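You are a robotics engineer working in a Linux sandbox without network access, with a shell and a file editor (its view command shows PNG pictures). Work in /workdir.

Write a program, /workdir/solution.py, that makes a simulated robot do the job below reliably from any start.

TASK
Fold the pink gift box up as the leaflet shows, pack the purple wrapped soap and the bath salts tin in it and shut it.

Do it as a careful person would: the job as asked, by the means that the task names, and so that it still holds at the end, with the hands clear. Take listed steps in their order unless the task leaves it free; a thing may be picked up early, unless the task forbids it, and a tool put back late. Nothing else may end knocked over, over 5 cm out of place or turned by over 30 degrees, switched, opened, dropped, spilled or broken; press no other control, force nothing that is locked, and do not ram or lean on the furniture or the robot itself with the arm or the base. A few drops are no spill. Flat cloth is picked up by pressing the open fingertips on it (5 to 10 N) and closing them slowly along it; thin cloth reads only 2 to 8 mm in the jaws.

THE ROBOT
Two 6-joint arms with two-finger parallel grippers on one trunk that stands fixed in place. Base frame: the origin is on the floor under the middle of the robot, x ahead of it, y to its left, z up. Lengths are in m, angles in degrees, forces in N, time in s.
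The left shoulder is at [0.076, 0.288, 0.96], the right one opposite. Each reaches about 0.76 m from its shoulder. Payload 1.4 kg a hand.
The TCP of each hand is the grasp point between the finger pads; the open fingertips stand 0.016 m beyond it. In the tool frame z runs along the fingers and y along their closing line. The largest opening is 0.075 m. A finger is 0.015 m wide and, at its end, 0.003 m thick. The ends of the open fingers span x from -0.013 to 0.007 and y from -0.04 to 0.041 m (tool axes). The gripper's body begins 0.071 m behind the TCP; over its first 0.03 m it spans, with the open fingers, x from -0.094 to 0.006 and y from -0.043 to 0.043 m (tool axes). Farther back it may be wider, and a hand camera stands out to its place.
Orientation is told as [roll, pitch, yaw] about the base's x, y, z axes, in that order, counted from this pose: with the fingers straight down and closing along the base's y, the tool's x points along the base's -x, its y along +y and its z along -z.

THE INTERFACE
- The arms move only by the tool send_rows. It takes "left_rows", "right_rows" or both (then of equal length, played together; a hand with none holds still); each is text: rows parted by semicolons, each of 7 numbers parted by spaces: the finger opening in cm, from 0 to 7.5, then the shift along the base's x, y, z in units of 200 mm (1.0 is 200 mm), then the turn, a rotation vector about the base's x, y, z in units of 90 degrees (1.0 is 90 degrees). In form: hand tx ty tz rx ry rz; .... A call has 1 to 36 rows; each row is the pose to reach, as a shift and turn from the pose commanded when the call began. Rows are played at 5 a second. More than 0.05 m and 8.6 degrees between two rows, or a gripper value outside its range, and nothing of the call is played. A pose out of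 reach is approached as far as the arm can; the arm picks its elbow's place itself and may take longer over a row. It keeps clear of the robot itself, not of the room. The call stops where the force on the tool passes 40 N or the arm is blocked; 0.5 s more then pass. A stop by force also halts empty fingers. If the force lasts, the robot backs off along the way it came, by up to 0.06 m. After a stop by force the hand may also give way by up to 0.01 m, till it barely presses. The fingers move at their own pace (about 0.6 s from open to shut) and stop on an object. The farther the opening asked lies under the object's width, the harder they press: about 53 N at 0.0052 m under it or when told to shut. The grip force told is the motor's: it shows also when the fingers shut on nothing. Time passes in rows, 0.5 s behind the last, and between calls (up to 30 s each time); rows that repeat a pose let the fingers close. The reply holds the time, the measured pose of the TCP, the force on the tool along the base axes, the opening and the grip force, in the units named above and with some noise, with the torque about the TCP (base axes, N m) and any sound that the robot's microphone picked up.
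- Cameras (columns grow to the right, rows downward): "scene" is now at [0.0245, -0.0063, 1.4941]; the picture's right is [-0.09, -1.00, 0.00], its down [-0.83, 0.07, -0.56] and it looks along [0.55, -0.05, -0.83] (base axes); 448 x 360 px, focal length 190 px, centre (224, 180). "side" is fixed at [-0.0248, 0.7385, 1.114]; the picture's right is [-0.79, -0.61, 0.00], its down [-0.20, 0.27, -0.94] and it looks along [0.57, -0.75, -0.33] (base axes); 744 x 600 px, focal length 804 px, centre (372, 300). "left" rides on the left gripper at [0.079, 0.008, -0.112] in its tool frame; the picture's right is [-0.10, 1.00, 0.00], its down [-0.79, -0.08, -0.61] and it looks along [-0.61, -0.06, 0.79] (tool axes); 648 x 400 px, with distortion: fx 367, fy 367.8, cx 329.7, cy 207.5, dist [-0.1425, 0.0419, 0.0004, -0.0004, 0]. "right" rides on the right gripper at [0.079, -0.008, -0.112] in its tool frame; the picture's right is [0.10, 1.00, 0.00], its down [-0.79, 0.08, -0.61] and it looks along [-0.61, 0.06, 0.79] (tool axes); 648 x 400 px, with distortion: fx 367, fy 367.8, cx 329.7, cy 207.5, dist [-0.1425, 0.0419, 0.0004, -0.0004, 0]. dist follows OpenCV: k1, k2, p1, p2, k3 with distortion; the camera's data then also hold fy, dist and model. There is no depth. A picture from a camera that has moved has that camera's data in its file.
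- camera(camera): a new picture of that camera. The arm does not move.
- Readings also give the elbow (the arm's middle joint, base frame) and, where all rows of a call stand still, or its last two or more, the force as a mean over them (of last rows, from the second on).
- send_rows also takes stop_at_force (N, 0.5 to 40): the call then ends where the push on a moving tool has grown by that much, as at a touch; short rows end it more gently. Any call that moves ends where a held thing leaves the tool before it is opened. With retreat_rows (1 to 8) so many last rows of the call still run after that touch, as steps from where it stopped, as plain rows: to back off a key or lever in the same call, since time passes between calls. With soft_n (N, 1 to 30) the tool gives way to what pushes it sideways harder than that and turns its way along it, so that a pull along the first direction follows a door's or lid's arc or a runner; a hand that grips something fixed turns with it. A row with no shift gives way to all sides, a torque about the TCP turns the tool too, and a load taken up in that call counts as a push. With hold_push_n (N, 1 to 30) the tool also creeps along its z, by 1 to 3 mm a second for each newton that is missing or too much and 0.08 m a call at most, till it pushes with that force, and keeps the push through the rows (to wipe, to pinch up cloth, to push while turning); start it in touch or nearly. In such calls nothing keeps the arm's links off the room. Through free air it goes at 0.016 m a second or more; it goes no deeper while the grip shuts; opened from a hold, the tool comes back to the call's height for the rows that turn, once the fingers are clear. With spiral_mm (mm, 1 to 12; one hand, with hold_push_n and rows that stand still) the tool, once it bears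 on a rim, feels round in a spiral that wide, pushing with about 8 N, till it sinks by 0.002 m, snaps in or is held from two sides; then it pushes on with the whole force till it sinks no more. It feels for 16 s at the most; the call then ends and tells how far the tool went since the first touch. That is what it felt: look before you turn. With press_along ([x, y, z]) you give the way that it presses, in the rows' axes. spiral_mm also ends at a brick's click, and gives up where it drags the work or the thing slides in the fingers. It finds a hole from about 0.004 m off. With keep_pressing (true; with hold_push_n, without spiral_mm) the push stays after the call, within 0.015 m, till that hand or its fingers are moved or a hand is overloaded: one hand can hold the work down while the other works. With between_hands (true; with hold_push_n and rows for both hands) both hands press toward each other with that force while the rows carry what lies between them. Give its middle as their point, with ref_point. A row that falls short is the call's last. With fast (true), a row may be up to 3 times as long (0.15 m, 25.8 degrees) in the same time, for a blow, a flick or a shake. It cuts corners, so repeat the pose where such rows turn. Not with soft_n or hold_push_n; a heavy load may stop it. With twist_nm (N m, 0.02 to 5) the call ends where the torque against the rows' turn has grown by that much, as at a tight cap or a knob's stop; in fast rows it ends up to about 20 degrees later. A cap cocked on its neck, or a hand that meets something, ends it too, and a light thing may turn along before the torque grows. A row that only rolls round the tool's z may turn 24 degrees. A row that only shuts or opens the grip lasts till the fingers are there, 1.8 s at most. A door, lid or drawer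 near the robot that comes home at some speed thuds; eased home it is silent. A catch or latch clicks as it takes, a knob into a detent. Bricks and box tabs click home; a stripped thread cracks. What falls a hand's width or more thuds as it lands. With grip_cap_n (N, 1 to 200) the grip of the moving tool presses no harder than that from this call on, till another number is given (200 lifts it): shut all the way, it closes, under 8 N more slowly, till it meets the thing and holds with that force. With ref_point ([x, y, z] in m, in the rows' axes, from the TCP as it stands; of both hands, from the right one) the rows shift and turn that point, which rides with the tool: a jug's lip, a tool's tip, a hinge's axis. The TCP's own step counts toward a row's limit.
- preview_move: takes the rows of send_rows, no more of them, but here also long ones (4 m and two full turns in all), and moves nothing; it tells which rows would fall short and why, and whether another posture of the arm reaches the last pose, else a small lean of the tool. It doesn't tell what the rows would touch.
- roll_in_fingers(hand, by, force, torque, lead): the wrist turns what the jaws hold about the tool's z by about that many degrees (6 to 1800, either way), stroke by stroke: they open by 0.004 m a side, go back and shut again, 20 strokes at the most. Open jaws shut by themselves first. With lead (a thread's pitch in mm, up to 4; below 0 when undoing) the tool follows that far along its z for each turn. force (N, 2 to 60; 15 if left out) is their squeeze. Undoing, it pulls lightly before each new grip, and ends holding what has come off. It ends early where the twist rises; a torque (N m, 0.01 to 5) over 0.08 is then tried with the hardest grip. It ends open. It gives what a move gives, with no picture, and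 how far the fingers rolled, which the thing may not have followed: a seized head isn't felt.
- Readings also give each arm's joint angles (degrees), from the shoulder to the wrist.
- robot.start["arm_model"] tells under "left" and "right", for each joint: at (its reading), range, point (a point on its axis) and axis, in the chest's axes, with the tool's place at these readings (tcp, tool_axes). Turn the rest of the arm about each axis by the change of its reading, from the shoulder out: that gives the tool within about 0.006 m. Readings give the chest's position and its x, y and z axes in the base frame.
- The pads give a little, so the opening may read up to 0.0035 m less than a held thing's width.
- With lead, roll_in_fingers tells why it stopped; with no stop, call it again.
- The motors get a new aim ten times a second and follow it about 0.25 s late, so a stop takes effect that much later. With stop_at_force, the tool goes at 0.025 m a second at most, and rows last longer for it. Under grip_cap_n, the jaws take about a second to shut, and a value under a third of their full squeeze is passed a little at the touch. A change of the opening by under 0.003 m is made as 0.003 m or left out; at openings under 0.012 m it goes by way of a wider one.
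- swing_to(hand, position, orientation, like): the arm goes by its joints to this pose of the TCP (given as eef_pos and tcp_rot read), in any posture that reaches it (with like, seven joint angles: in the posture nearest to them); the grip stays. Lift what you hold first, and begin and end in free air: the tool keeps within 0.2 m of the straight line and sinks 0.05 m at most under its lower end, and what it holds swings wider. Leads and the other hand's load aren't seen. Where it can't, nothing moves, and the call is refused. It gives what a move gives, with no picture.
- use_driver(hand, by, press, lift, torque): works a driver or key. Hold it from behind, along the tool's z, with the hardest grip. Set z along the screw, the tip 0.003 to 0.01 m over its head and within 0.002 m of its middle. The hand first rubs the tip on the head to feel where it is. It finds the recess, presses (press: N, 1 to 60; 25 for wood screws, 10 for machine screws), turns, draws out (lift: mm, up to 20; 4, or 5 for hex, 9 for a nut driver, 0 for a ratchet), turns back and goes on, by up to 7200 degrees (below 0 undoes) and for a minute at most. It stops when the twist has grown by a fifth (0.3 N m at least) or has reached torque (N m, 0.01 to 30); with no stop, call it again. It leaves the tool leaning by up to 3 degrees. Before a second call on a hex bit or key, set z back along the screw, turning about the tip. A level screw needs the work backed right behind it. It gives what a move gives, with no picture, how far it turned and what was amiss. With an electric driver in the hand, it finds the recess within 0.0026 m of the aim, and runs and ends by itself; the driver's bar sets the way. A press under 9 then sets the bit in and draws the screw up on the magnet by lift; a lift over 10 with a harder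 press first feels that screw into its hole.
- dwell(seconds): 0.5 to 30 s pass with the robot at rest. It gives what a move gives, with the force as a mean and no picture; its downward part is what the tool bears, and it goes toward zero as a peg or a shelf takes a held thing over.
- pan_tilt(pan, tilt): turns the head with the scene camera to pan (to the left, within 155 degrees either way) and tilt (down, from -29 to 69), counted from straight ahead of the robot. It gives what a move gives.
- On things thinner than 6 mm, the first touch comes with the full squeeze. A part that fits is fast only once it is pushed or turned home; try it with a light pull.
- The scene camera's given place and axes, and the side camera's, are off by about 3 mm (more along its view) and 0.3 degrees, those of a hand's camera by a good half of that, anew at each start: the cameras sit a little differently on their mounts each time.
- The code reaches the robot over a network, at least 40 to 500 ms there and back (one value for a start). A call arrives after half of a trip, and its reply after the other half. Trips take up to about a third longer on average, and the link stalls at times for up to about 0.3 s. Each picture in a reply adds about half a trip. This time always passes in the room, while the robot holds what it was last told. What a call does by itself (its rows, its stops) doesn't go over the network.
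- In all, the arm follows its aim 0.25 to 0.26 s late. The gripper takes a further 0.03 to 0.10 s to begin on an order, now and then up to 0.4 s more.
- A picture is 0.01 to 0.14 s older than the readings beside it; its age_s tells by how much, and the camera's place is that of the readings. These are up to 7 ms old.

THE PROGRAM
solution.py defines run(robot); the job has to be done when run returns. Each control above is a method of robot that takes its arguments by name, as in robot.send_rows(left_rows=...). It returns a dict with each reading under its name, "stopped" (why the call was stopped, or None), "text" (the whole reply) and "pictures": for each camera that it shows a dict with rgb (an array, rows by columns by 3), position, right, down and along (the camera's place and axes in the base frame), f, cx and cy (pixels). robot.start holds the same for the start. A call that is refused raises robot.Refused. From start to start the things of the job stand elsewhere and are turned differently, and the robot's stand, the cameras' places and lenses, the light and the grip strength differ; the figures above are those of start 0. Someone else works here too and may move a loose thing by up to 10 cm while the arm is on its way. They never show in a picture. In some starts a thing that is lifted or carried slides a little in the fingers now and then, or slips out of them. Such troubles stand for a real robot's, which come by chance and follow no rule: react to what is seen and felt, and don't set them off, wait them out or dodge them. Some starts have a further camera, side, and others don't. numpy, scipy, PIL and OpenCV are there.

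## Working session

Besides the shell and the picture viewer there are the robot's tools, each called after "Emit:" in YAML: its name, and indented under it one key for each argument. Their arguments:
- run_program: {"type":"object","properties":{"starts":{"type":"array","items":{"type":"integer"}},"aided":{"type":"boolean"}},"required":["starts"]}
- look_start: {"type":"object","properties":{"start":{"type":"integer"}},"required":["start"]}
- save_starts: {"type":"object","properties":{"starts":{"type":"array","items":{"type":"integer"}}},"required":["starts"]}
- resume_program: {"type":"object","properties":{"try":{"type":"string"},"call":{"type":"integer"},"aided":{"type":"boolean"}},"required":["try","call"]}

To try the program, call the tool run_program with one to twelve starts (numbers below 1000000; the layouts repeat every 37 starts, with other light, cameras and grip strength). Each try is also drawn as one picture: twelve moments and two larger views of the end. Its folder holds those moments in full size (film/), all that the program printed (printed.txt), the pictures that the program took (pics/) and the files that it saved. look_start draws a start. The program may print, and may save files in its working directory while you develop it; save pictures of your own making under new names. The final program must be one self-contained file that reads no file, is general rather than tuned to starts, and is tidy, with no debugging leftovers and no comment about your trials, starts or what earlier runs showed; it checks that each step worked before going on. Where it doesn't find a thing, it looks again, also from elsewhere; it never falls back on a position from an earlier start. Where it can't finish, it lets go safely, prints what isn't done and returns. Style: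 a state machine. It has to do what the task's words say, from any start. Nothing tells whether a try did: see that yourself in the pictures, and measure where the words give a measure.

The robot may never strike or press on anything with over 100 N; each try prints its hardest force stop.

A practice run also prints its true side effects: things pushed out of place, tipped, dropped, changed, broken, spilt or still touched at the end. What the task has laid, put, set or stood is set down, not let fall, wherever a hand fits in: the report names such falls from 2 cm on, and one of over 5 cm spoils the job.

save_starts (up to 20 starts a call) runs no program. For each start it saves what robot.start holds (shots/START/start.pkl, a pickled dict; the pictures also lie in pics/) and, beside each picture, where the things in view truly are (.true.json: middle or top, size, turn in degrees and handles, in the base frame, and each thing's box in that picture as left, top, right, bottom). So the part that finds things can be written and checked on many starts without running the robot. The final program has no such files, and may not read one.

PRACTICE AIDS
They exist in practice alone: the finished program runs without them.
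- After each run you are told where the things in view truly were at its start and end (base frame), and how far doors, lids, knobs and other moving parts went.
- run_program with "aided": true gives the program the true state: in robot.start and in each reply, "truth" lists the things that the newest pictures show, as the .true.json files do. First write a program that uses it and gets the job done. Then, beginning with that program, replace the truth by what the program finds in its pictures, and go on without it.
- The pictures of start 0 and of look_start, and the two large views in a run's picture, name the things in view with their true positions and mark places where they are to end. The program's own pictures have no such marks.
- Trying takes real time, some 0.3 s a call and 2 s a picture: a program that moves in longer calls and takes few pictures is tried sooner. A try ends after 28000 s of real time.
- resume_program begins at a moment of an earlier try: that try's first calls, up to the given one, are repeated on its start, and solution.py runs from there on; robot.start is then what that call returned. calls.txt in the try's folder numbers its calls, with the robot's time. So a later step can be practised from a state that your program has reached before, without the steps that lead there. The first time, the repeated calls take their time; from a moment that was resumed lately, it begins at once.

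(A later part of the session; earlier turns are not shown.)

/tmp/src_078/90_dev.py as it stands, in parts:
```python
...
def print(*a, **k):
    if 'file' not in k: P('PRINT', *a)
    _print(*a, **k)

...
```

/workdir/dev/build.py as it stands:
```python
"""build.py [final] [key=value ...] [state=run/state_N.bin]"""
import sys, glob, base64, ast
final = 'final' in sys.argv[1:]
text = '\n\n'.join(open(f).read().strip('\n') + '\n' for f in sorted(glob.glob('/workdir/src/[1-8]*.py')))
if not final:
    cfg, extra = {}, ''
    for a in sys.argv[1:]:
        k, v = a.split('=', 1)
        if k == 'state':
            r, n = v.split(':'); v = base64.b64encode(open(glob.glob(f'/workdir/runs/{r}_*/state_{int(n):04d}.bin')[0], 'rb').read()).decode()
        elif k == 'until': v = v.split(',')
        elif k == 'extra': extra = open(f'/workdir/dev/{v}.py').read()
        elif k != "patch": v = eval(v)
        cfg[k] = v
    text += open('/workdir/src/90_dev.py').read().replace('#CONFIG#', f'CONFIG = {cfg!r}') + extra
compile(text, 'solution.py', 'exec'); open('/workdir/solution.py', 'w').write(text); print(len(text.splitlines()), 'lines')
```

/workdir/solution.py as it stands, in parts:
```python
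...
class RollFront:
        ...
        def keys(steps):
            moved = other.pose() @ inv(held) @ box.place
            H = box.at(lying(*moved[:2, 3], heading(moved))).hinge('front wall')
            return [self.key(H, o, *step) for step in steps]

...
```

```bash
cd /workdir; r=$(ls -d runs/* | tail -1); echo $r; grep -v "explain\|glance\|SEEN" $r/out.txt | cut -c1-140
```

```text
runs/082_start2
[28 t0 c4] == WORK fold the right side left flip=1 tilt=0 y=-12 dip=4 most=28 behind=12.96 cost=0.50
[32 t81 c4]    down    a= -0.0 lean  -2.5 w 74.5 g 0.1 pin -13,-11,-1 out 61,-12,-5 card 1,1,0 F -2,-1,24 cmd 39
[33 t82 c4]    -4.0    a= -0.0 lean  -2.3 w 71.0 g 0.0 pin -10,-11,-2 out 61,-12,-5 card 1,1,0 F -3,-1,20 cmd 34
[34 t83 c4]    -2.7    a=  0.0 lean  -1.6 w 67.8 g 0.0 pin -8,-13,-2 out 60,-13,-4 card 1,1,0 F 5,1,20 cmd 30
[35 t84 c4]    -1.4    a=  0.0 lean  -0.4 w 64.5 g 0.1 pin -8,-13,-2 out 56,-13,-2 card 1,1,0 F 6,0,22 cmd 29
[36 t85 c4]    -1.4    a=  0.0 lean  -0.2 w 61.0 g 0.1 pin -8,-12,-2 out 53,-13,-2 card 1,1,0 F 4,1,21 cmd 28
[37 t86 c4]    -1.4    a= -0.0 lean   0.1 w 58.5 g 2.8 pin -8,-12,-2 out 51,-13,-2 card 1,1,0 F 3,2,21 cmd 28
[38 t87 c4]    -1.4    a=  0.0 lean   0.3 w 55.3 g 0.1 pin -7,-12,-2 out 49,-13,-1 card 1,1,0 F 6,1,22 cmd 27
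[39 t88 c4]    -1.4    a=  0.0 lean   0.4 w 52.0 g 0.0 pin -6,-12,-2 out 46,-13,-1 card 1,1,0 F 6,-1,22 cmd 27
[40 t89 c4]    -1.4    a=  0.0 lean   0.2 w 48.5 g 0.1 pin -6,-12,-2 out 42,-13,-1 card 1,1,0 F 5,1,22 cmd 27
[41 t90 c4]    -1.4    a=  0.0 lean   0.3 w 45.2 g 0.1 pin -6,-12,-2 out 39,-12,-1 card 1,1,0 F 5,0,22 cmd 27
[42 t93 c4] PRINT Setback: the right side has not been seized
[46 t102 c4] TRUE  427,262,721 yaw -176.0 tilt 0 
[46 t102 c5] == WORK fold the right side left flip=1 tilt=0 y=-12 dip=4 most=28 behind=13.02 cost=0.49
[51 t111 c5]    down    a=  0.0 lean  -2.9 w 74.2 g 0.0 pin -16,-10,-1 out 58,-11,-5 card 1,3,0 F -1,1,21 cmd 35
[52 t112 c5]    -4.0    a=  0.0 lean  -2.3 w 71.0 g 0.0 pin -13,-11,-2 out 58,-12,-5 card 1,3,0 F 0,0,22 cmd 32
[53 t113 c5]    -2.7    a=  0.0 lean  -1.9 w 67.8 g 0.2 pin -12,-11,-2 out 56,-12,-5 card 2,2,0 F 7,0,22 cmd 30
[54 t114 c5]    -1.4    a=  0.0 lean  -0.4 w 64.5 g 0.0 pin -12,-11,-2 out 53,-12,-3 card 2,2,0 F 6,2,22 cmd 29
[55 t115 c5]    -1.4    a= -0.0 lean   0.2 w 61.2 g 0.1 pin -11,-10,-2 out 50,-11,-2 card 2,2,0 F 6,1,23 cmd 28
[56 t116 c5]    -1.4    a=  0.0 lean   0.2 w 58.0 g 0.1 pin -10,-10,-2 out 48,-11,-2 card 2,2,0 F 5,1,20 cmd 28
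[57 t117 c5]    -1.4    a=  0.0 lean   0.4 w 54.5 g 0.1 pin -10,-10,-2 out 45,-11,-2 card 2,2,0 F 6,0,22 cmd 27
[58 t118 c5]    -1.4    a=  0.0 lean   0.3 w 51.0 g 0.0 pin -9,-10,-2 out 42,-11,-2 card 2,2,0 F 6,2,23 cmd 27
[59 t119 c5]    -1.4    a=  0.0 lean   0.5 w 47.8 g 0.1 pin -9,-10,-2 out 38,-11,-2 card 2,2,0 F 5,1,22 cmd 27
[60 t122 c5] PRINT Setback: the right side has not been seized
[64 t131 c5] TRUE  427,262,722 yaw -176.0 tilt 0 
[64 t131 c5] == WORK fold the right side left flip=1 tilt=0 y=-12 dip=4 most=28 behind=13.05 cost=0.49
[69 t140 c5]    down    a=  0.0 lean  -3.0 w 74.0 g 0.0 pin -14,-10,-1 out 59,-11,-5 card 0,1,1 F -1,0,26 cmd 38
[70 t141 c5]    -4.0    a=  0.0 lean  -2.4 w 70.7 g 0.1 pin -10,-10,-2 out 60,-11,-5 card 0,1,1 F -4,1,23 cmd 35
[71 t142 c5]    -2.7    a=  0.0 lean  -1.6 w 67.5 g 0.1 pin -9,-11,-2 out 58,-11,-4 card 0,1,0 F 7,0,21 cmd 30
[72 t144 c5]    -2.7    a=  0.0 lean  -1.1 w 64.0 g 0.0 pin -9,-10,-2 out 55,-11,-3 card 1,1,0 F 5,1,23 cmd 30
[73 t145 c5]    -2.7    a=  0.0 lean  -1.2 w 60.7 g 0.0 pin -9,-10,-2 out 52,-11,-3 card 1,1,0 F 5,2,22 cmd 29
[74 t146 c5]    -2.7    a=  0.4 lean  -0.9 w 60.0 g 12.8 pin -9,-10,-2 out 51,-11,-3 card 1,1,0 F 6,2,23 cmd 28
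[75 t147 c5]    -1.4    a=  1.5 lean  -0.1 w 60.0 g 12.3 pin -9,-10,-2 out 51,-11,-2 card 1,1,0 F 7,1,23 cmd 27
[76 t149 c5]    top 35  a=  0.0 lean  24.7 w 54.5 g 0.0 pin -11,-10,-2 out 39,-10,21 card 1,1,0 F 6,1,22 cmd 68
[80 t162 c6] TRUE  427,262,722 yaw -176.0 tilt 0 
[80 t162 c6] == WORK fold the right side left flip=1 tilt=0 y=-12 dip=4 most=28 behind=13.11 cost=0.49
[85 t172 c6]    down    a=  0.0 lean  -3.3 w 73.7 g 0.1 pin -17,-11,0 out 57,-11,-5 card 1,2,1 F -2,0,22 cmd 36
[86 t173 c6]    -4.0    a=  0.0 lean  -3.2 w 74.0 g 0.0 pin -17,-12,-1 out 57,-12,-5 card 1,2,1 F -1,0,21 cmd 34
[87 t174 c6]    -4.0    a=  0.0 lean  -2.3 w 67.5 g 0.1 pin -11,-12,-2 out 56,-12,-5 card 1,2,0 F 1,0,22 cmd 31
[88 t175 c6]    -2.7    a=  0.0 lean  -1.2 w 64.3 g 0.0 pin -10,-12,-2 out 54,-12,-3 card 2,2,0 F 5,1,22 cmd 30
[89 t176 c6]    -2.7    a=  0.4 lean  -1.1 w 62.2 g 6.5 pin -10,-11,-2 out 52,-12,-4 card 2,2,0 F 6,1,22 cmd 29
[90 t177 c6]    -1.4    a=  1.9 lean   0.1 w 62.2 g 6.5 pin -10,-12,-2 out 52,-12,-2 card 2,2,0 F 6,0,22 cmd 28
[91 t180 c6]    top 37  a=  0.0 lean  24.9 w 57.0 g 0.1 pin -11,-10,-2 out 41,-10,22 card 1,2,0 F 6,1,22 cmd 69
[95 t190 c7] TRUE  427,262,722 yaw -176.0 tilt 0 
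[95 t190 c7] == WORK fold the right side left flip=-1 tilt=0 y=12 dip=4 most=28 behind=13.20 cost=0.47
[100 t201 c7]    down    a=  0.0 lean  -3.1 w 74.0 g 0.0 pin -14,9,-1 out 60,10,-5 card 1,3,1 F -2,0,24 cmd 47
[101 t202 c7]    -4.0    a=  0.0 lean  -2.6 w 70.7 g 0.1 pin -10,10,-2 out 61,10,-5 card 1,3,1 F -2,0,20 cmd 42
[102 t204 c7]    -2.7    a=  0.0 lean  -1.8 w 67.5 g 0.0 pin -9,9,-2 out 58,10,-4 card 1,3,0 F 5,-1,22 cmd 37
[103 t205 c7]    -2.7    a=  0.0 lean  -1.1 w 64.0 g 0.0 pin -9,10,-2 out 55,10,-3 card 1,3,0 F 5,-1,23 cmd 37
[104 t206 c7]    -2.7    a=  0.0 lean  -1.3 w 60.7 g 0.0 pin -9,10,-2 out 52,10,-3 card 1,3,0 F 5,0,24 cmd 37
[105 t207 c7]    -2.7    a=  0.6 lean  -0.9 w 59.5 g 10.2 pin -9,10,-2 out 51,10,-3 card 1,3,0 F 5,0,23 cmd 36
[106 t208 c7]    -1.4    a=  1.5 lean  -0.2 w 59.5 g 9.5 pin -9,10,-2 out 51,10,-2 card 1,3,0 F 5,0,24 cmd 34
[107 t210 c7]    top 38  a=  0.0 lean  25.1 w 54.0 g 0.0 pin -11,10,-2 out 38,11,21 card 1,3,0 F 6,-1,23 cmd 65
[111 t221 c7] TRUE  427,262,722 yaw -176.0 tilt 0 
[111 t221 c8] == WORK fold the right side left flip=1 tilt=0 y=-12 dip=4 most=28 behind=13.07 cost=0.49
[116 t232 c8]    down    a=  0.0 lean  -3.0 w 74.0 g 0.0 pin -16,-11,0 out 58,-11,-4 card 1,-1,1 F -1,1,25 cmd 35
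[117 t233 c8]    -4.0    a=  0.0 lean  -2.4 w 71.0 g 0.1 pin -13,-11,-1 out 58,-11,-4 card 1,-1,1 F 0,0,24 cmd 33
[118 t234 c8]    -2.7    a=  0.0 lean  -1.5 w 67.5 g 0.0 pin -11,-11,-2 out 56,-11,-3 card 1,-1,0 F 5,-1,23 cmd 31
[119 t235 c8]    -1.4    a=  0.0 lean  -0.4 w 64.3 g 0.0 pin -11,-11,-2 out 53,-11,-2 card 1,-1,0 F 5,1,22 cmd 29
[120 t236 c8]    -1.4    a= -0.0 lean   0.2 w 61.5 g 2.6 pin -11,-11,-2 out 50,-11,-2 card 1,-1,0 F 4,2,22 cmd 29
[121 t237 c8]    -1.4    a= -0.0 lean   0.2 w 58.5 g 0.1 pin -10,-11,-2 out 48,-11,-2 card 1,-1,0 F 5,1,24 cmd 28
[122 t238 c8]    -1.4    a=  0.0 lean   0.4 w 55.0 g 0.1 pin -9,-11,-2 out 46,-11,-1 card 1,-1,0 F 4,1,23 cmd 28
[123 t239 c8]    -1.4    a=  0.0 lean   0.5 w 51.5 g 0.0 pin -9,-11,-2 out 42,-11,-1 card 1,-1,0 F 6,1,23 cmd 28
[124 t240 c8]    -1.4    a=  0.0 lean   0.4 w 48.3 g 0.0 pin -9,-11,-2 out 39,-11,-1 card 1,-1,0 F 6,2,23 cmd 27
[125 t243 c8] PRINT Setback: the right side has not been seized
[129 t250 c8] TRUE  430,262,722 yaw -176.0 tilt 0 
[129 t250 c9] == WORK fold the right side left flip=1 tilt=0 y=-12 dip=4 most=28 behind=13.10 cost=0.48
[134 t261 c9]    down    a=  0.0 lean  -3.2 w 74.5 g 0.1 pin -19,-9,0 out 56,-10,-4 card 0,2,1 F -2,-1,22 cmd 39
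[135 t262 c9]    -4.0    a=  0.0 lean  -2.4 w 71.2 g 0.1 pin -16,-10,-1 out 55,-11,-4 card 0,2,1 F 0,1,22 cmd 36
[136 t263 c9]    -2.7    a=  0.0 lean  -1.7 w 68.0 g 0.0 pin -14,-10,-2 out 54,-11,-4 card 1,2,0 F 5,1,22 cmd 32
[137 t264 c9]    -1.4    a=  2.4 lean  -0.1 w 66.0 g 5.6 pin -14,-10,-2 out 52,-10,-2 card 1,2,0 F 6,1,24 cmd 30
[138 t265 c9]    -1.4    a=  3.2 lean   0.4 w 65.8 g 23.1 pin -14,-10,-2 out 52,-10,-1 card 1,2,0 F 4,1,24 cmd 29
[139 t268 c9]    top 40  a=  8.6 lean  26.0 w 59.0 g 0.0 pin -15,-9,-1 out 38,-9,25 card -1,2,0 F 6,0,22 cmd 71
[143 t279 c9] TRUE  431,262,722 yaw -176.0 tilt 0 rs=9
[143 t279 c10] == WORK fold the right side left flip=-1 tilt=0 y=-12 dip=4 most=28 behind=14.21 cost=0.40
[148 t289 c10]    down    a=  8.6 lean  -2.6 w 73.7 g 0.0 pin -16,-15,-2 out 58,-14,-5 card 1,2,1 F -2,0,23 cmd 42
[149 t290 c10]    -4.0    a=  8.6 lean  -2.3 w 73.7 g 0.0 pin -12,-15,-3 out 61,-15,-6 card 1,2,1 F -3,1,23 cmd 42
[150 t291 c10]   stopped: stopped in row 2 (left hand): the force on the tool passed its limit at 40 N (the readings
[150 t291 c10] PRINT Setback: stopped in row 2 (left hand): the force on the tool passed its limit at 40 N (the readings are from after the 
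[155 t300 c10] TRUE  430,262,722 yaw -176.0 tilt 0 rs=9
[155 t300 c10] == WORK fold the right side left flip=-1 tilt=0 y=-12 dip=4 most=28 behind=14.85 cost=0.37
[159 t311 c10]    down    a=  8.6 lean  -2.7 w 74.0 g 0.0 pin -14,-15,-2 out 60,-14,-5 card 1,1,1 F -2,0,24 cmd 45
[160 t312 c10]    -4.0    a=  8.6 lean  -3.1 w 70.7 g 0.1 pin -11,-15,-1 out 59,-14,-5 card 1,1,1 F -3,1,18 cmd 38
[161 t313 c10]    -2.7    a=  8.6 lean  -1.7 w 67.5 g 0.0 pin -9,-15,-2 out 58,-14,-4 card 1,1,0 F 5,-1,20 cmd 36
[162 t314 c10]    -1.4    a=  8.6 lean  -0.6 w 64.3 g 0.1 pin -9,-15,-2 out 55,-14,-3 card 1,1,0 F 6,-1,21 cmd 34
[163 t315 c10]    -1.4    a=  8.6 lean  -0.4 w 60.7 g 0.0 pin -9,-15,-2 out 51,-14,-3 card 1,1,0 F 5,0,23 cmd 34
[164 t316 c10]    -1.4    a=  8.9 lean  -0.1 w 60.0 g 11.8 pin -10,-15,-2 out 50,-14,-2 card 1,1,0 F 5,0,22 cmd 33
[165 t319 c10]    top 47  a= 38.3 lean  25.2 w 54.5 g 6.2 pin -9,-14,-2 out 41,-14,21 card 0,1,0 F 7,0,22 cmd 67
[169 t330 c11] TRUE  431,262,722 yaw -176.0 tilt 0 rs=17
[169 t330 c11] == WORK fold the right side left flip=1 tilt=0 y=-12 dip=4 most=28 behind=16.90 cost=0.29
[173 t340 c11]    down    a= 17.1 lean  -3.0 w 73.7 g 0.0 pin -17,-11,0 out 56,-12,-4 card 0,0,1 F -1,0,25 cmd 41
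[174 t343 c11]    top 58  a= 45.5 lean  25.9 w 56.3 g 3.9 pin -10,-11,-1 out 41,-11,24 card 2,0,0 F 7,1,22 cmd 74
[177 t351 c11] TRUE  430,262,722 yaw -176.0 tilt 0 rs=23
[177 t351 c12] == WORK fold the right side left flip=-1 tilt=0 y=-12 dip=0 most=28 behind=17.88 cost=0.26
[182 t368 c12]    down    a= 22.6 lean   0.3 w 74.0 g 0.1 pin -19,-15,-2 out 55,-14,-2 card 0,2,0 F 4,0,25 cmd 39
[183 t372 c12]   stopped: stopped in row 21 (left hand): the held thing left the tool; the commanded pose is now the
[184 t374 c12]    top 118 a= 97.7 lean  25.9 w 16.5 g 0.1 pin -27,-14,-2 out -13,-14,5 card -23,2,0 F 1,0,23 cmd 70
[189 t387 c12] TRUE  453,264,722 yaw -177.0 tilt 0 rs=54
[189 t387 c12] == WORK fold the right side left flip=-1 tilt=0 y=12 dip=0 most=28 behind=33.97 cost=0.15
[194 t397 c13]    down    a= 54.1 lean   0.5 w 73.5 g 0.1 pin -35,9,-3 out 39,10,-3 card 1,0,0 F 4,-2,23 cmd 44
[195 t402 c13]    top 137 a=131.8 lean  28.0 w 25.3 g 0.6 pin -35,9,-4 out -13,10,8 card 1,0,0 F 6,0,21 cmd 74
[199 t426 c13] TRUE  454,264,722 yaw -176.0 tilt 0 rs=79
[199 t426 c18] == CARRY for fold the left side left side=right side flip=-1 tilt=0.00 y=0.00 cost=0.00 -> 375,347,721 yaw 93.2 rs=
[215 t470 c23] TRUE  371,347,722 yaw 94.0 tilt 0 rs=78
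[215 t470 c24] == WORK fold the left side left flip=1 tilt=0 y=-12 dip=4 most=36 behind=12.96 cost=0.50
[219 t480 c24]    down    a=  0.8 lean  -2.3 w 73.7 g 0.0 pin -17,-13,-2 out 56,-13,-5 card 0,0,0 F 0,0,24 cmd 41
[220 t481 c24]    -4.0    a=  0.8 lean  -2.3 w 74.0 g 0.1 pin -19,-12,-2 out 55,-12,-5 card 0,0,0 F 1,0,22 cmd 39
[221 t482 c24]    -4.0    a=  0.8 lean  -2.4 w 68.5 g 4.4 pin -17,-12,-2 out 52,-12,-5 card 1,0,0 F 3,2,22 cmd 38
[222 t483 c24]    -2.7    a=  1.2 lean  -2.0 w 66.5 g 11.9 pin -15,-12,-2 out 51,-12,-4 card 2,0,0 F 6,1,19 cmd 32
[223 t484 c24]    -1.4    a=  2.8 lean  -0.9 w 66.5 g 12.1 pin -16,-12,-2 out 51,-12,-3 card 2,0,0 F 5,-1,20 cmd 32
[224 t485 c24]    -0.1    a=  4.5 lean   0.3 w 66.5 g 11.7 pin -16,-12,-2 out 51,-12,-2 card 2,0,0 F 5,1,19 cmd 33
[225 t488 c24]    top 49  a=  0.0 lean  33.3 w 56.8 g 0.0 pin -16,-11,-1 out 31,-12,30 card 0,0,0 F 6,-1,22 cmd 64
[229 t502 c24] TRUE  371,349,722 yaw 94.0 tilt 0 rs=78
[229 t502 c25] == WORK fold the left side left flip=1 tilt=0 y=-12 dip=4 most=28 behind=13.49 cost=0.44
[233 t511 c25]    down    a=  0.0 lean  -2.3 w 74.0 g 0.1 pin -19,-14,-2 out 55,-14,-5 card 0,-2,0 F 2,3,25 cmd 41
[234 t512 c25]    -4.0    a=  0.1 lean  -2.3 w 72.0 g 4.4 pin -18,-13,-2 out 54,-14,-5 card 1,-2,0 F 3,1,22 cmd 39
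[235 t513 c25]    -4.0    a=  0.1 lean  -2.4 w 68.5 g 4.0 pin -17,-13,-2 out 51,-13,-5 card 2,-2,0 F 3,0,22 cmd 38
[236 t514 c25]    -2.7    a=  1.0 lean  -1.6 w 66.8 g 13.6 pin -16,-13,-2 out 51,-13,-4 card 2,-2,0 F 5,1,20 cmd 32
[237 t515 c25]    -1.4    a=  2.4 lean  -0.6 w 66.8 g 13.9 pin -16,-13,-2 out 51,-13,-2 card 2,-2,0 F 6,2,20 cmd 33
[238 t516 c25]    -0.1    a=  3.8 lean   0.4 w 66.8 g 13.9 pin -16,-13,-1 out 50,-13,-1 card 2,-2,0 F 5,2,19 cmd 33
[239 t519 c25]    top 44  a=  0.0 lean  25.6 w 61.5 g 0.1 pin -16,-13,-1 out 39,-13,25 card 1,-2,0 F 6,-1,22 cmd 57
[243 t531 c25] TRUE  371,349,722 yaw 94.0 tilt 0 rs=78
[243 t531 c25] == WORK fold the left side left flip=1 tilt=0 y=-12 dip=4 most=28 behind=12.92 cost=0.50
[248 t542 c25]    down    a=  0.0 lean  -2.4 w 74.0 g 0.1 pin -17,-13,-2 out 56,-13,-5 card 1,0,0 F 0,0,23 cmd 40
[249 t543 c25]    -4.0    a=  0.1 lean  -2.4 w 72.0 g 4.1 pin -17,-13,-2 out 55,-13,-5 card 2,0,0 F 2,1,24 cmd 39
[250 t544 c25]    -4.0    a=  0.1 lean  -2.5 w 68.5 g 3.7 pin -16,-13,-2 out 52,-13,-5 card 3,1,0 F 2,2,22 cmd 38
[251 t545 c25]    -2.7    a=  0.6 lean  -2.1 w 66.0 g 9.3 pin -15,-12,-2 out 51,-12,-4 card 4,1,0 F 5,3,19 cmd 32
[252 t546 c25]    -1.4    a=  2.4 lean  -0.8 w 66.0 g 9.2 pin -15,-12,-2 out 51,-12,-3 card 4,1,0 F 5,2,19 cmd 32
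[253 t547 c25]    -0.1    a=  4.0 lean   0.4 w 66.0 g 9.2 pin -15,-12,-2 out 51,-12,-1 card 4,1,0 F 5,0,20 cmd 33
[254 t549 c25]    top 39  a=  4.5 lean  26.0 w 58.0 g 0.0 pin -16,-12,-1 out 37,-12,24 card 3,1,0 F 5,-1,23 cmd 56
[260 t567 c26] TRUE  372,348,722 yaw 94.0 tilt 0 rs=78 ls=4
[260 t567 c26] == WORK fold the left side left flip=1 tilt=0 y=-12 dip=4 most=28 behind=13.64 cost=0.43
[264 t578 c26]    down    a=  4.5 lean  -2.4 w 73.7 g 0.1 pin -18,-13,-2 out 56,-13,-5 card 1,-2,0 F 1,0,25 cmd 41
[265 t579 c26]    -4.0    a=  4.5 lean  -2.4 w 73.7 g 0.0 pin -18,-13,-2 out 55,-13,-5 card 1,-2,0 F 2,1,24 cmd 40
[266 t580 c26]    -4.0    a=  4.5 lean  -2.5 w 68.5 g 3.6 pin -16,-13,-2 out 52,-13,-5 card 3,-2,0 F 2,0,22 cmd 39
[267 t581 c26]    -2.7    a=  5.1 lean  -2.1 w 65.5 g 7.5 pin -15,-12,-2 out 50,-12,-4 card 4,-2,0 F 5,1,18 cmd 32
[268 t582 c26]    -1.4    a=  6.9 lean  -0.9 w 65.5 g 6.9 pin -16,-12,-1 out 50,-12,-3 card 4,-2,0 F 5,1,19 cmd 33
[269 t583 c26]    -0.1    a=  8.6 lean   0.3 w 65.5 g 6.4 pin -16,-12,-2 out 50,-12,-1 card 4,-2,0 F 6,2,18 cmd 33
[270 t585 c26]    top 45  a= 37.0 lean  25.5 w 59.5 g 2.3 pin -15,-12,-1 out 39,-12,24 card 2,-2,0 F 6,-2,22 cmd 58
[280 t607 c33] TRUE  372,348,722 yaw 94.0 tilt 0 rs=78 ls=16
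[280 t607 c33] == WORK fold the left side left flip=1 tilt=0 y=-12 dip=4 most=36 behind=17.04 cost=0.20
[285 t620 c33]    down    a= 16.3 lean  -2.3 w 73.7 g 0.1 pin -20,-10,-2 out 54,-10,-5 card 1,0,0 F 0,1,23 cmd 40
[286 t626 c33]    top 122 a= 75.5 lean  40.1 w 23.5 g 22.4 pin -10,-11,18 out 8,-11,33 card -10,-2,0 F 5,-2,29 cmd 94
[288 t643 c33]   stopped: stopped in row 4 (left hand): the force on the tool passed its limit at 40 N (the readings
[288 t643 c33] PRINT Setback: stopped in row 4 (left hand): the force on the tool passed its limit at 40 N (the readings are from after the 
[295 t658 c35] TRUE  369,372,722 yaw 95.0 tilt 0 rs=77 ls=43
[295 t658 c35] == WORK fold the left side left flip=1 tilt=0 y=-12 dip=0 most=36 behind=26.56 cost=0.10
[299 t668 c35]    down    a= 42.8 lean  -0.0 w 73.7 g 0.0 pin -31,-13,-1 out 43,-13,-1 card 1,-1,0 F 3,1,23 cmd 39
[300 t673 c35]    top 137 a=124.9 lean  35.6 w 22.7 g 0.0 pin -32,-12,-1 out -13,-12,12 card 0,-1,0 F 5,-1,21 cmd 72
[304 t697 c35] TRUE  369,374,722 yaw 95.0 tilt 0 rs=77 ls=74
[304 t697 c35] == WORK fold the left side left flip=1 tilt=0 y=-12 dip=0 most=20 behind=50.03 cost=0.04
[308 t707 c35]    down    a= 74.0 lean  -0.1 w 73.7 g 0.2 pin -54,-13,-2 out 19,-13,-2 card 2,-1,0 F 3,1,24 cmd 37
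[309 t711 c35]    top 137 a=129.9 lean  19.6 w 41.8 g 0.1 pin -56,-13,-1 out -16,-13,13 card 2,-1,0 F 4,-2,21 cmd 49
[319 t755 c41] TRUE  369,376,722 yaw 95.0 tilt 0 rs=77 ls=77
[319 t755 c41] STOP
[319 t755 c41] END 369,376,722 yaw 95.0 tilt 0 rs=77 ls=77 {'fold the right side': 12, 'fold the left side': 7} setbacks 5
```

```bash
cd /workdir; cat > dev/log.sh <<'EOF'
#!/bin/bash
# log.sh [grep -v pattern] [max lines] : newest runs (newer than solution.py)
cd /workdir; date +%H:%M
for r in $(find runs -maxdepth 1 -mindepth 1 -type d -newer solution.py | sort); do
  [ -f $r/out.txt ] && [ $r/out.txt -nt solution.py ] || continue
  echo "#### $r"; grep -v "${1:-explain\|glance\|SEEN\|register\|  cal }" $r/out.txt | sed 's/ c[0-9]*\]/]/; s/  */ /g' | cut -c1-${3:-130} | head -${2:-70}
done
EOF
chmod +x dev/log.sh
```

```text
(no output)
```

Emit:
resume_program:
  try: "071_start2"
  call: 46
  aided: true

```text
start 2: the program crashed; ended at 122 s after 0 calls; force stops 0; side effects: none; picture: runs/083_start2/film.png
truly, at the start (base frame, m): pink gift box middle [0.426, 0.262, 0.721], turned -176.0 degrees; purple wrapped soap middle [0.491, -0.143, 0.734], turned -78.0 degrees; pink gift box inside top [0.426, 0.261, 0.723], turned -176.0 degrees; bath salts tin middle [0.406, -0.155, 0.734], turned -82.0 degrees; pink gift box right back ear middle [0.326, 0.159, 0.721], turned to 0.0 degrees (shut 90.0, open 0.0); pink gift box right side middle [0.319, 0.256, 0.721], turned to -0.0 degrees (shut 90.0, open 0.0); pink gift box right lid wing middle [0.342, 0.064, 0.721], turned to 0.0 degrees (shut 90.0, open 0.0); pink gift box back wall middle [0.432, 0.165, 0.721], turned to -0.0 degrees (shut 90.0, open 0.0); pink gift box right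 front ear middle [0.313, 0.353, 0.721], turned to -0.0 degrees (shut 90.0, open 0.0); pink gift box lid middle [0.438, 0.073, 0.721], turned to 0.0 degrees (shut 90.0, open 0.0); pink gift box front wall middle [0.42, 0.359, 0.721], turned to -0.0 degrees (shut 90.0, open 0.0); pink gift box wall top middle [0.418, 0.388, 0.721], turned to -0.0 degrees (shut 90.0, open 0.0); pink gift box lid flap middle [0.444, -0.014, 0.721], turned to 0.0 degrees (shut 90.0, open 0.0); pink gift box left back ear middle [0.539, 0.173, 0.721], turned to 0.0 degrees (shut 90.0, open 0.0); pink gift box inner wall middle [0.416, 0.417, 0.721], turned to -0.0 degrees (shut 90.0, open 0.0); pink gift box left side middle [0.533, 0.269, 0.721], turned to -0.0 degrees (shut 90.0, open 0.0)
truly, at the end (base frame, m): pink gift box middle [0.426, 0.262, 0.721], turned -176.0 degrees; purple wrapped soap middle [0.491, -0.143, 0.734], turned -78.0 degrees; pink gift box inside top [0.426, 0.261, 0.723], turned -176.0 degrees; bath salts tin middle [0.406, -0.155, 0.734], turned -82.0 degrees; pink gift box lid middle [0.438, 0.073, 0.721], turned to 0.0 degrees (shut 90.0, open 0.0); pink gift box right lid wing middle [0.342, 0.064, 0.721], turned to 0.0 degrees (shut 90.0, open 0.0); pink gift box back wall middle [0.432, 0.165, 0.721], turned to -0.0 degrees (shut 90.0, open 0.0); pink gift box lid flap middle [0.444, -0.014, 0.721], turned to 0.0 degrees (shut 90.0, open 0.0); pink gift box right back ear middle [0.326, 0.159, 0.721], turned to 0.0 degrees (shut 90.0, open 0.0); pink gift box left lid wing middle [0.534, 0.076, 0.721], turned to 0.0 degrees (shut 90.0, open 0.0); pink gift box left back ear middle [0.539, 0.173, 0.721], turned to 0.0 degrees (shut 90.0, open 0.0);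 pink gift box right side middle [0.319, 0.256, 0.721], turned to -0.0 degrees (shut 90.0, open 0.0); pink gift box right front ear middle [0.313, 0.353, 0.721], turned to -0.0 degrees (shut 90.0, open 0.0); black soap tray middle [0.449, -0.149, 0.724], turned -82.0 degrees; pink gift box inner wall middle [0.416, 0.417, 0.721], turned to -0.0 degrees (shut 90.0, open 0.0); pink gift box left side middle [0.533, 0.269, 0.721], turned to -0.0 degrees (shut 90.0, open 0.0)
truly, parts that move: pink gift box right back ear turns from 90 (shut) to 0 (open) degrees: 0 at the start, 0 to 0 on the way, 0 at the end; pink gift box right side turns from 90 (shut) to 0 (open) degrees: -0 at the start, -0 to -0 on the way, -0 at the end; pink gift box right lid wing turns from 90 (shut) to 0 (open) degrees: 0 at the start, 0 to 0 on the way, 0 at the end; pink gift box back wall turns from 90 (shut) to 0 (open) degrees: -0 at the start, -0 to -0 on the way, -0 at the end; pink gift box right front ear turns from 90 (shut) to 0 (open) degrees: -0 at the start, -0 to -0 on the way, -0 at the end; pink gift box lid turns from 90 (shut) to 0 (open) degrees: 0 at the start, 0 to 0 on the way, 0 at the end; pink gift box front wall turns from 90 (shut) to 0 (open) degrees: -0 at the start, -0 to -0 on the way, -0 at the end; pink gift box wall top turns from 90 (shut) to 0 (open) degrees: -0 at the start, -0 to -0 on the way, -0 at the end
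CRASH nt_load
    return {'robot': DEV.robot, 'none': None, 'reading': DEV.robot.start}[k] if ' ' not in k else globals()[k[6:]] if k[0] == 'c' else gifts()[int(k[5:])].tint
                                                                                                  ~~~~~~~~~^^^^^^^
KeyError: 'Lift'

Traceback (most recent call last):
  File "solution.py", line 2345, in run
    P('END', true_box(), dict(DEV.job.tries), 'setbacks', DEV.job.setbacks)
                              ^^^^^^^^^^^^^
AttributeError: 'NoneType' object has no attribute 'tries'
```

```bash
cd /workdir; dev/log.sh
```

```text
22:50
#### runs/083_start2
[0 t0] CRASH Traceback (most recent call last):
 File "solution.py", line 2336, in run
 DEV.job, DEV.calls, DEV.truth = Loader(io.BytesIO(zlib.decompress(base64.b64decode(CONFIG['state'])))).load()
 ~~~~~~~~~~~~~~~~~~~~~~~~~~~~~~~~~~~~~~~~~~~~~~~~~~~~~~~~~~~~~~~~~~~~~~~~~~~^^
 File "solution.py", line 2320, in persistent_load
 return {'robot': DEV.robot, 'none': None, 'reading': DEV.robot.start}[k] if ' ' not in k else globals()[k[6:]] if k[0] == 'c' els
 ~~~~~~~~~^^^^^^^
KeyError: 'Lift'
```

```bash
cd /workdir; sed -i "s/globals()\[k\[6:\]\] if k\[0\]/globals().get(k[6:], type('Gone', (), {})) if k[0]/" src/90_dev.py; python3 dev/build.py state=071:46 until=ear moves=0 time=260 "patch=job.skill=None"
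```

```text
2345 lines
```

Emit:
resume_program:
  try: "071_start2"
  call: 46
  aided: true

```text
start 2: the program ran to its end; ended at 122 s after 0 calls; force stops 0; side effects: none; picture: runs/084_start2/film.png
truly, at the start (base frame, m): pink gift box middle [0.426, 0.262, 0.721], turned -176.0 degrees; purple wrapped soap middle [0.491, -0.143, 0.734], turned -78.0 degrees; pink gift box inside top [0.426, 0.261, 0.723], turned -176.0 degrees; bath salts tin middle [0.406, -0.155, 0.734], turned -82.0 degrees; pink gift box right back ear middle [0.326, 0.159, 0.721], turned to 0.0 degrees (shut 90.0, open 0.0); pink gift box right side middle [0.319, 0.256, 0.721], turned to -0.0 degrees (shut 90.0, open 0.0); pink gift box right lid wing middle [0.342, 0.064, 0.721], turned to 0.0 degrees (shut 90.0, open 0.0); pink gift box back wall middle [0.432, 0.165, 0.721], turned to -0.0 degrees (shut 90.0, open 0.0); pink gift box right front ear middle [0.313, 0.353, 0.721], turned to -0.0 degrees (shut 90.0, open 0.0); pink gift box lid middle [0.438, 0.073, 0.721], turned to 0.0 degrees (shut 90.0, open 0.0); pink gift box front wall middle [0.42, 0.359, 0.721], turned to -0.0 degrees (shut 90.0, open 0.0); pink gift box wall top middle [0.418, 0.388, 0.721], turned to -0.0 degrees (shut 90.0, open 0.0); pink gift box lid flap middle [0.444, -0.014, 0.721], turned to 0.0 degrees (shut 90.0, open 0.0); pink gift box left back ear middle [0.539, 0.173, 0.721], turned to 0.0 degrees (shut 90.0, open 0.0); pink gift box inner wall middle [0.416, 0.417, 0.721], turned to -0.0 degrees (shut 90.0, open 0.0); pink gift box left side middle [0.533, 0.269, 0.721], turned to -0.0 degrees (shut 90.0, open 0.0)
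truly, at the end (base frame, m): pink gift box middle [0.426, 0.262, 0.721], turned -176.0 degrees; purple wrapped soap middle [0.491, -0.143, 0.734], turned -78.0 degrees; pink gift box inside top [0.426, 0.261, 0.723], turned -176.0 degrees; bath salts tin middle [0.406, -0.155, 0.734], turned -82.0 degrees; pink gift box lid middle [0.438, 0.073, 0.721], turned to 0.0 degrees (shut 90.0, open 0.0); pink gift box right lid wing middle [0.342, 0.064, 0.721], turned to 0.0 degrees (shut 90.0, open 0.0); pink gift box back wall middle [0.432, 0.165, 0.721], turned to -0.0 degrees (shut 90.0, open 0.0); pink gift box lid flap middle [0.444, -0.014, 0.721], turned to 0.0 degrees (shut 90.0, open 0.0); pink gift box right back ear middle [0.326, 0.159, 0.721], turned to 0.0 degrees (shut 90.0, open 0.0); pink gift box left lid wing middle [0.534, 0.076, 0.721], turned to 0.0 degrees (shut 90.0, open 0.0); pink gift box left back ear middle [0.539, 0.173, 0.721], turned to 0.0 degrees (shut 90.0, open 0.0); pink gift box right side middle [0.319, 0.256, 0.721], turned to -0.0 degrees (shut 90.0, open 0.0); pink gift box right front ear middle [0.313, 0.353, 0.721], turned to -0.0 degrees (shut 90.0, open 0.0); black soap tray middle [0.449, -0.149, 0.724], turned -82.0 degrees; pink gift box inner wall middle [0.416, 0.417, 0.721], turned to -0.0 degrees (shut 90.0, open 0.0); pink gift box left side middle [0.533, 0.269, 0.721], turned to -0.0 degrees (shut 90.0, open 0.0)
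truly, parts that move: pink gift box right back ear turns from 90 (shut) to 0 (open) degrees: 0 at the start, 0 to 0 on the way, 0 at the end; pink gift box right side turns from 90 (shut) to 0 (open) degrees: -0 at the start, -0 to -0 on the way, -0 at the end; pink gift box right lid wing turns from 90 (shut) to 0 (open) degrees: 0 at the start, 0 to 0 on the way, 0 at the end; pink gift box back wall turns from 90 (shut) to 0 (open) degrees: -0 at the start, -0 to -0 on the way, -0 at the end; pink gift box right front ear turns from 90 (shut) to 0 (open) degrees: -0 at the start, -0 to -0 on the way, -0 at the end; pink gift box lid turns from 90 (shut) to 0 (open) degrees: 0 at the start, 0 to 0 on the way, 0 at the end; pink gift box front wall turns from 90 (shut) to 0 (open) degrees: -0 at the start, -0 to -0 on the way, -0 at the end; pink gift box wall top turns from 90 (shut) to 0 (open) degrees: -0 at the start, -0 to -0 on the way, -0 at the end
CRASH  b = io.BytesIO(); Saver(b).dump((j, DEV.calls, DEV.truth)); open(f'state_{DEV.calls:04d}.bin', 'wb').write(zlib.compress(b.getvalue()))
                      ~~~~~~~~~~~~~^^^^^^^^^^^^^^^^^^^^^^^^^^^
_pickle.PicklingError: Can't pickle <class '<run_path>.Gone'>: import of module '<run_path>' failed
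```

```bash
cd /workdir; dev/log.sh
```

```text
22:51
#### runs/084_start2
[46 t0] CRASH Traceback (most recent call last):
 File "solution.py", line 2342, in run
 DEV.job.run()
 ~~~~~~~~~~~^^
 File "solution.py", line 2076, in run
 state = state()
 File "solution.py", line 2268, in new
 if before: before(self, *a, **k)
 ~~~~~~^^^^^^^^^^^^^^^
 File "solution.py", line 2324, in choosing
 b = io.BytesIO(); Saver(b).dump((j, DEV.calls, DEV.truth)); open(f'state_{DEV.calls:04d}.bin', 'wb').write(zlib.compress(b.getval
 ~~~~~~~~~~~~~^^^^^^^^^^^^^^^^^^^^^^^^^^^
_pickle.PicklingError: Can't pickle <class '<run_path>.Gone'>: import of module '<run_path>' failed

[46 t0] END 426,262,721 yaw -176.0 tilt 0 {} setbacks 0
```

```bash
cd /workdir; sed -i "s/type('Gone', (), {}))/SimpleNamespace)/" src/90_dev.py; python3 dev/build.py state=071:46 until=ear moves=0 time=260 "patch=job.skill=None;job.skills=[]"
python3 - <<'EOF'
import runpy, io, zlib, base64
from types import SimpleNamespace
g=runpy.run_path('/workdir/solution.py'); g=g['run'].__globals__
DEV=g['DEV']; DEV.robot=SimpleNamespace(start={})
DEV.job,_,_=g['Loader'](io.BytesIO(zlib.decompress(base64.b64decode(g['CONFIG']['state'])))).load()
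DEV.job.skill=None; DEV.job.skills=[]
b=io.BytesIO(); g['Saver'](b).dump((DEV.job,0,{})); print('ok', vars(DEV.job).keys(), vars(DEV.job.bench).keys())
EOF
```

```text
2345 lines
ok dict_keys(['bench', 'tries', 'met', 'skills', 'skill', 'picks', 'leg', 'legs', 'setbacks', 'surveys', 'start']) dict_keys(['rig', 'arms', 'planner', 'box', 'gifts', 'fixed', 'unsure', 'guesses', 'clicks', 'packed', 'hunted', 'random'])
```

Emit:
resume_program:
  try: "071_start2"
  call: 46
  aided: true

```text
start 2: the program ran to its end; ended at 383 s after 101 calls; force stops 0; side effects: none; picture: runs/085_start2/film.png
truly, at the start (base frame, m): pink gift box middle [0.426, 0.262, 0.721], turned -176.0 degrees; purple wrapped soap middle [0.491, -0.143, 0.734], turned -78.0 degrees; pink gift box inside top [0.426, 0.261, 0.723], turned -176.0 degrees; bath salts tin middle [0.406, -0.155, 0.734], turned -82.0 degrees; pink gift box right back ear middle [0.326, 0.159, 0.721], turned to 0.0 degrees (shut 90.0, open 0.0); pink gift box right side middle [0.319, 0.256, 0.721], turned to -0.0 degrees (shut 90.0, open 0.0); pink gift box right lid wing middle [0.342, 0.064, 0.721], turned to 0.0 degrees (shut 90.0, open 0.0); pink gift box back wall middle [0.432, 0.165, 0.721], turned to -0.0 degrees (shut 90.0, open 0.0); pink gift box right front ear middle [0.313, 0.353, 0.721], turned to -0.0 degrees (shut 90.0, open 0.0); pink gift box lid middle [0.438, 0.073, 0.721], turned to 0.0 degrees (shut 90.0, open 0.0); pink gift box front wall middle [0.42, 0.359, 0.721], turned to -0.0 degrees (shut 90.0, open 0.0); pink gift box wall top middle [0.418, 0.388, 0.721], turned to -0.0 degrees (shut 90.0, open 0.0); pink gift box lid flap middle [0.444, -0.014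, 0.721], turned to 0.0 degrees (shut 90.0, open 0.0); pink gift box left back ear middle [0.539, 0.173, 0.721], turned to 0.0 degrees (shut 90.0, open 0.0); pink gift box inner wall middle [0.416, 0.417, 0.721], turned to -0.0 degrees (shut 90.0, open 0.0); pink gift box left side middle [0.533, 0.269, 0.721], turned to -0.0 degrees (shut 90.0, open 0.0)
truly, at the end (base frame, m): pink gift box middle [0.37, 0.346, 0.722], turned 94.0 degrees; purple wrapped soap middle [0.491, -0.143, 0.734], turned -78.0 degrees; pink gift box inside top [0.368, 0.346, 0.723], turned 94.0 degrees; bath salts tin middle [0.406, -0.155, 0.734], turned -82.0 degrees; pink gift box left side middle [0.377, 0.24, 0.73], turned to 20.3 degrees (shut 90.0, open 0.0); pink gift box left back ear middle [0.281, 0.234, 0.73], turned to 0.1 degrees (shut 90.0, open 0.0); pink gift box back wall middle [0.273, 0.339, 0.721], turned to -0.0 degrees (shut 90.0, open 0.0); pink gift box left front ear middle [0.474, 0.247, 0.731], turned to 0.5 degrees (shut 90.0, open 0.0); pink gift box front wall middle [0.467, 0.352, 0.722], turned to 0.3 degrees (shut 90.0, open 0.0); pink gift box right side middle [0.364, 0.433, 0.746], turned to 76.3 degrees (shut 90.0, open 0.0); pink gift box right back ear middle [0.267, 0.426, 0.746], turned to 0.0 degrees (shut 90.0, open 0.0); pink gift box wall top middle [0.496, 0.354, 0.722], turned to -0.0 degrees (shut 90.0, open 0.0); pink gift box left lid wing middle [0.185, 0.237, 0.721], turned to 0.1 degrees (shut 90.0, open 0.0); pink gift box lid middle [0.181, 0.333, 0.721], turned to -0.3 degrees (shut 90.0, open 0.0); pink gift box right front ear middle [0.461, 0.44, 0.746], turned to 0.0 degrees (shut 90.0, open 0.0); pink gift box inner wall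 middle [0.524, 0.356, 0.722], turned to -0.0 degrees (shut 90.0, open 0.0)
truly, parts that move: pink gift box right back ear turns from 90 (shut) to 0 (open) degrees: 0 at the start, 0 to 0 on the way, 0 at the end; pink gift box right side turns from 90 (shut) to 0 (open) degrees: -0 at the start, -0 to 128.9 on the way, 76.3 at the end; pink gift box right lid wing turns from 90 (shut) to 0 (open) degrees: 0 at the start, 0 to 0 on the way, 0 at the end; pink gift box back wall turns from 90 (shut) to 0 (open) degrees: -0 at the start, -0.5 to -0 on the way, -0 at the end; pink gift box right front ear turns from 90 (shut) to 0 (open) degrees: -0 at the start, -0 to -0 on the way, 0 at the end; pink gift box lid turns from 90 (shut) to 0 (open) degrees: 0 at the start, -0.3 to 0 on the way, -0.3 at the end; pink gift box front wall turns from 90 (shut) to 0 (open) degrees: -0 at the start, -0 to 0.3 on the way, 0.3 at the end; pink gift box wall top turns from 90 (shut) to 0 (open) degrees: -0 at the start, -0 to -0 on the way, -0 at the end
```

```bash
cd /workdir; dev/log.sh
```

```text
22:55
#### runs/085_start2
[46 t0] == WORK fold the right side left flip=1 tilt=0 y=-12 dip=2.80 most=28 behind=12.88 cost=0.51
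[52 t142] down a= 0.0 lean -2.0 w 74.0 g 0.1 pin -14,-11,-1 out 60,-12,-4 card 1,1,0 F 0,-1,21 cmd 33
[53 t144] seize a= 0.4 lean -2.0 w 64.5 g 22.4 pin -12,-13,-1 out 52,-13,-3 card 2,1,0 F 3,1,22 cmd 31
[54 t145] 10 a= 9.8 lean 5.1 w 64.3 g 9.9 pin -12,-13,-1 out 52,-13,5 card 2,1,0 F 6,0,22 cmd 29
[55 t146] 20 a= 20.2 lean 12.9 w 63.5 g 10.8 pin -13,-12,-1 out 49,-12,13 card 2,1,0 F 6,1,22 cmd 40
[56 t148] 29 a= 30.6 lean 20.9 w 62.2 g 9.7 pin -14,-12,-1 out 44,-12,21 card 2,1,0 F 5,0,22 cmd 57
[57 t149] 34 a= 35.1 lean 24.4 w 61.7 g 6.1 pin -14,-12,-1 out 42,-12,24 card 2,1,0 F 6,0,23 cmd 67
[57 t149] top 34 a= 35.1 lean 24.4 w 61.7 g 6.1 pin -14,-12,-1 out 42,-12,24 card 2,1,0 F 6,0,23 cmd 67
[61 t162] TRUE 425,262,722 yaw -176.0 tilt 0 rs=15
[61 t162] == WORK fold the right side left flip=-1 tilt=0 y=-12 dip=2.80 most=28 behind=15.02 cost=0.36
[66 t172] down a= 15.0 lean -2.2 w 75.0 g 0.0 pin -17,-14,-2 out 58,-14,-5 card 1,2,0 F 2,1,20 cmd 38
[67 t173] -2.2 a= 15.0 lean -2.2 w 74.5 g 0.0 pin -17,-14,-2 out 57,-14,-5 card 1,2,0 F 5,-1,21 cmd 35
[68 t174] -1.5 a= 15.0 lean -1.3 w 74.5 g 0.1 pin -17,-14,-2 out 57,-14,-4 card 1,2,0 F 5,0,20 cmd 34
[69 t176] seize a= 15.0 lean -1.1 w 66.8 g 10.6 pin -17,-14,-2 out 50,-14,-3 card 2,2,0 F 3,-1,21 cmd 35
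[70 t177] 24 a= 23.1 lean 4.7 w 64.5 g 8.8 pin -16,-13,-2 out 48,-13,3 card 2,2,0 F 4,-2,23 cmd 29
[71 t178] 34 a= 31.9 lean 12.1 w 59.0 g 7.2 pin -13,-14,-2 out 44,-14,11 card 0,2,0 F 4,0,20 cmd 35
[72 t180] 44 a= 40.6 lean 19.3 w 57.0 g 6.3 pin -13,-14,-2 out 41,-14,17 card 0,2,0 F 6,0,20 cmd 50
[73 t181] 53 a= 48.2 lean 26.4 w 54.5 g 3.5 pin -12,-14,-2 out 37,-14,22 card -1,2,0 F 7,0,20 cmd 67
[73 t181] top 53 a= 48.2 lean 26.4 w 54.5 g 3.5 pin -12,-14,-2 out 37,-14,22 card -1,2,0 F 7,0,20 cmd 67
[77 t194] TRUE 427,262,722 yaw -176.0 tilt 0 rs=23
[77 t194] == WORK fold the right side left flip=-1 tilt=0 y=12 dip=0 most=28 behind=18.08 cost=0.26
[82 t205] down a= 23.4 lean 0.5 w 74.0 g 0.0 pin -17,9,-2 out 57,9,-1 card 0,2,0 F 4,-1,23 cmd 38
[83 t206] seize a= 23.3 lean 0.0 w 63.0 g 12.5 pin -16,10,-2 out 47,10,-2 card 1,2,0 F 4,-1,20 cmd 34
[84 t208] 36 a= 33.8 lean 7.4 w 59.0 g 8.1 pin -15,9,-2 out 44,10,6 card 0,2,0 F 6,0,22 cmd 31
[85 t210] 46 a= 42.7 lean 14.6 w 55.3 g 6.1 pin -13,9,-2 out 40,10,12 card -1,2,0 F 5,1,22 cmd 39
[86 t211] 55 a= 48.7 lean 21.0 w 51.0 g 0.1 pin -12,9,-2 out 36,10,16 card -3,1,0 F 6,-1,22 cmd 54
[87 t212] 60 a= 53.0 lean 25.0 w 50.5 g 0.0 pin -12,9,-2 out 33,10,19 card -3,1,0 F 7,0,22 cmd 63
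[87 t212] top 60 a= 53.0 lean 25.0 w 50.5 g 0.0 pin -12,9,-2 out 33,10,19 card -3,1,0 F 7,0,22 cmd 63
[91 t225] TRUE 430,263,722 yaw -177.0 tilt 0 rs=27
[91 t225] == WORK fold the right side left flip=-1 tilt=0 y=12 dip=0 most=28 behind=19.09 cost=0.24
[96 t236] down a= 27.3 lean 0.2 w 74.0 g 0.1 pin -20,9,-2 out 54,9,-2 card 0,0,0 F 4,0,23 cmd 39
[97 t239] seize a= 35.7 lean 0.1 w 60.2 g 4.9 pin -18,10,-2 out 42,10,-2 card 0,0,0 F 5,-1,20 cmd 37
[98 t240] 39 a= 51.4 lean 6.0 w 53.7 g 0.1 pin -19,9,-2 out 35,9,4 card 0,0,0 F 5,0,20 cmd 31
[99 t241] 48 a= 62.3 lean 13.0 w 50.5 g 0.0 pin -19,9,-2 out 30,9,10 card 0,0,0 F 5,1,21 cmd 37
[100 t242] 58 a= 69.1 lean 20.4 w 50.3 g 0.0 pin -20,9,-2 out 28,10,16 card 0,0,0 F 6,-1,21 cmd 52
[101 t243] 63 a= 76.8 lean 24.3 w 46.5 g 0.1 pin -19,9,-2 out 23,10,17 card 0,0,0 F 6,0,22 cmd 59
[101 t243] top 63 a= 76.8 lean 24.3 w 46.5 g 0.1 pin -19,9,-2 out 23,10,17 card 0,0,0 F 6,0,22 cmd 59
[105 t256] TRUE 430,263,722 yaw -177.0 tilt 0 rs=41
[105 t256] == WORK fold the right side left flip=-1 tilt=-15 y=12 dip=0 most=36 behind=26.03 cost=0.42
[110 t268] down a= 41.0 lean 0.1 w 74.0 g 0.1 pin -28,10,-1 out 46,10,-1 card 2,4,0 F 6,-2,24 cmd 49
[111 t273] top 137 a=128.8 lean 36.2 w 20.0 g 0.1 pin -28,10,-1 out -12,10,11 card 1,4,0 F 4,-1,19 cmd 78
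[115 t296] TRUE 431,263,722 yaw -176.0 tilt 0 rs=76
[115 t296] == CARRY for fold the left side left side=right side flip=-1 tilt=0.00 y=0.00 cost=0.00 -> 372,344,721 yaw 93.6 rs=
[132 t347] TRUE 370,346,722 yaw 94.0 tilt 0 rs=76
[132 t347] == WORK fold the left side left flip=1 tilt=0 y=-12 dip=2.80 most=36 behind=12.88 cost=0.51
[136 t362] down a= 0.0 lean -2.3 w 74.2 g 0.1 pin -17,-13,-2 out 57,-14,-5 card 0,-1,0 F 1,0,22 cmd 40
[137 t362] -2.1 a= 0.0 lean -2.1 w 74.2 g 0.1 pin -17,-13,-2 out 57,-14,-5 card 0,-1,0 F 5,3,21 cmd 36
[138 t365] seize a= 0.1 lean -2.2 w 65.5 g 12.6 pin -16,-13,-2 out 50,-14,-5 card 1,-1,0 F 4,1,20 cmd 33
[139 t366] 10 a= 8.5 lean 3.9 w 65.3 g 9.9 pin -17,-13,-2 out 48,-14,3 card 1,-1,0 F 5,1,18 cmd 32
[140 t367] 20 a= 18.1 lean 11.2 w 64.5 g 6.5 pin -17,-13,-2 out 46,-13,11 card 1,-1,0 F 5,1,19 cmd 37
[141 t368] 29 a= 28.3 lean 18.8 w 63.5 g 10.6 pin -18,-13,-1 out 42,-14,19 card 1,-1,0 F 5,1,21 cmd 49
[142 t370] 39 a= 39.1 lean 27.0 w 61.7 g 9.0 pin -18,-13,-1 out 37,-14,27 card 0,-1,0 F 5,-2,22 cmd 55
[143 t371] 44 a= 43.2 lean 31.1 w 59.5 g 6.8 pin -17,-13,-1 out 34,-14,29 card 0,-1,0 F 4,-2,21 cmd 60
[143 t371] top 44 a= 43.2 lean 31.1 w 59.5 g 6.8 pin -17,-13,-1 out 34,-14,29 card 0,-1,0 F 4,-2,21 cmd 60
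[147 t382] TRUE 370,346,722 yaw 94.0 tilt 0 rs=76 ls=20
[147 t382] STOP
[147 t382] END 370,346,722 yaw 94.0 tilt 0 rs=76 ls=20 {'fold the right side': 5, 'fold the left side': 1} setbacks 0
```

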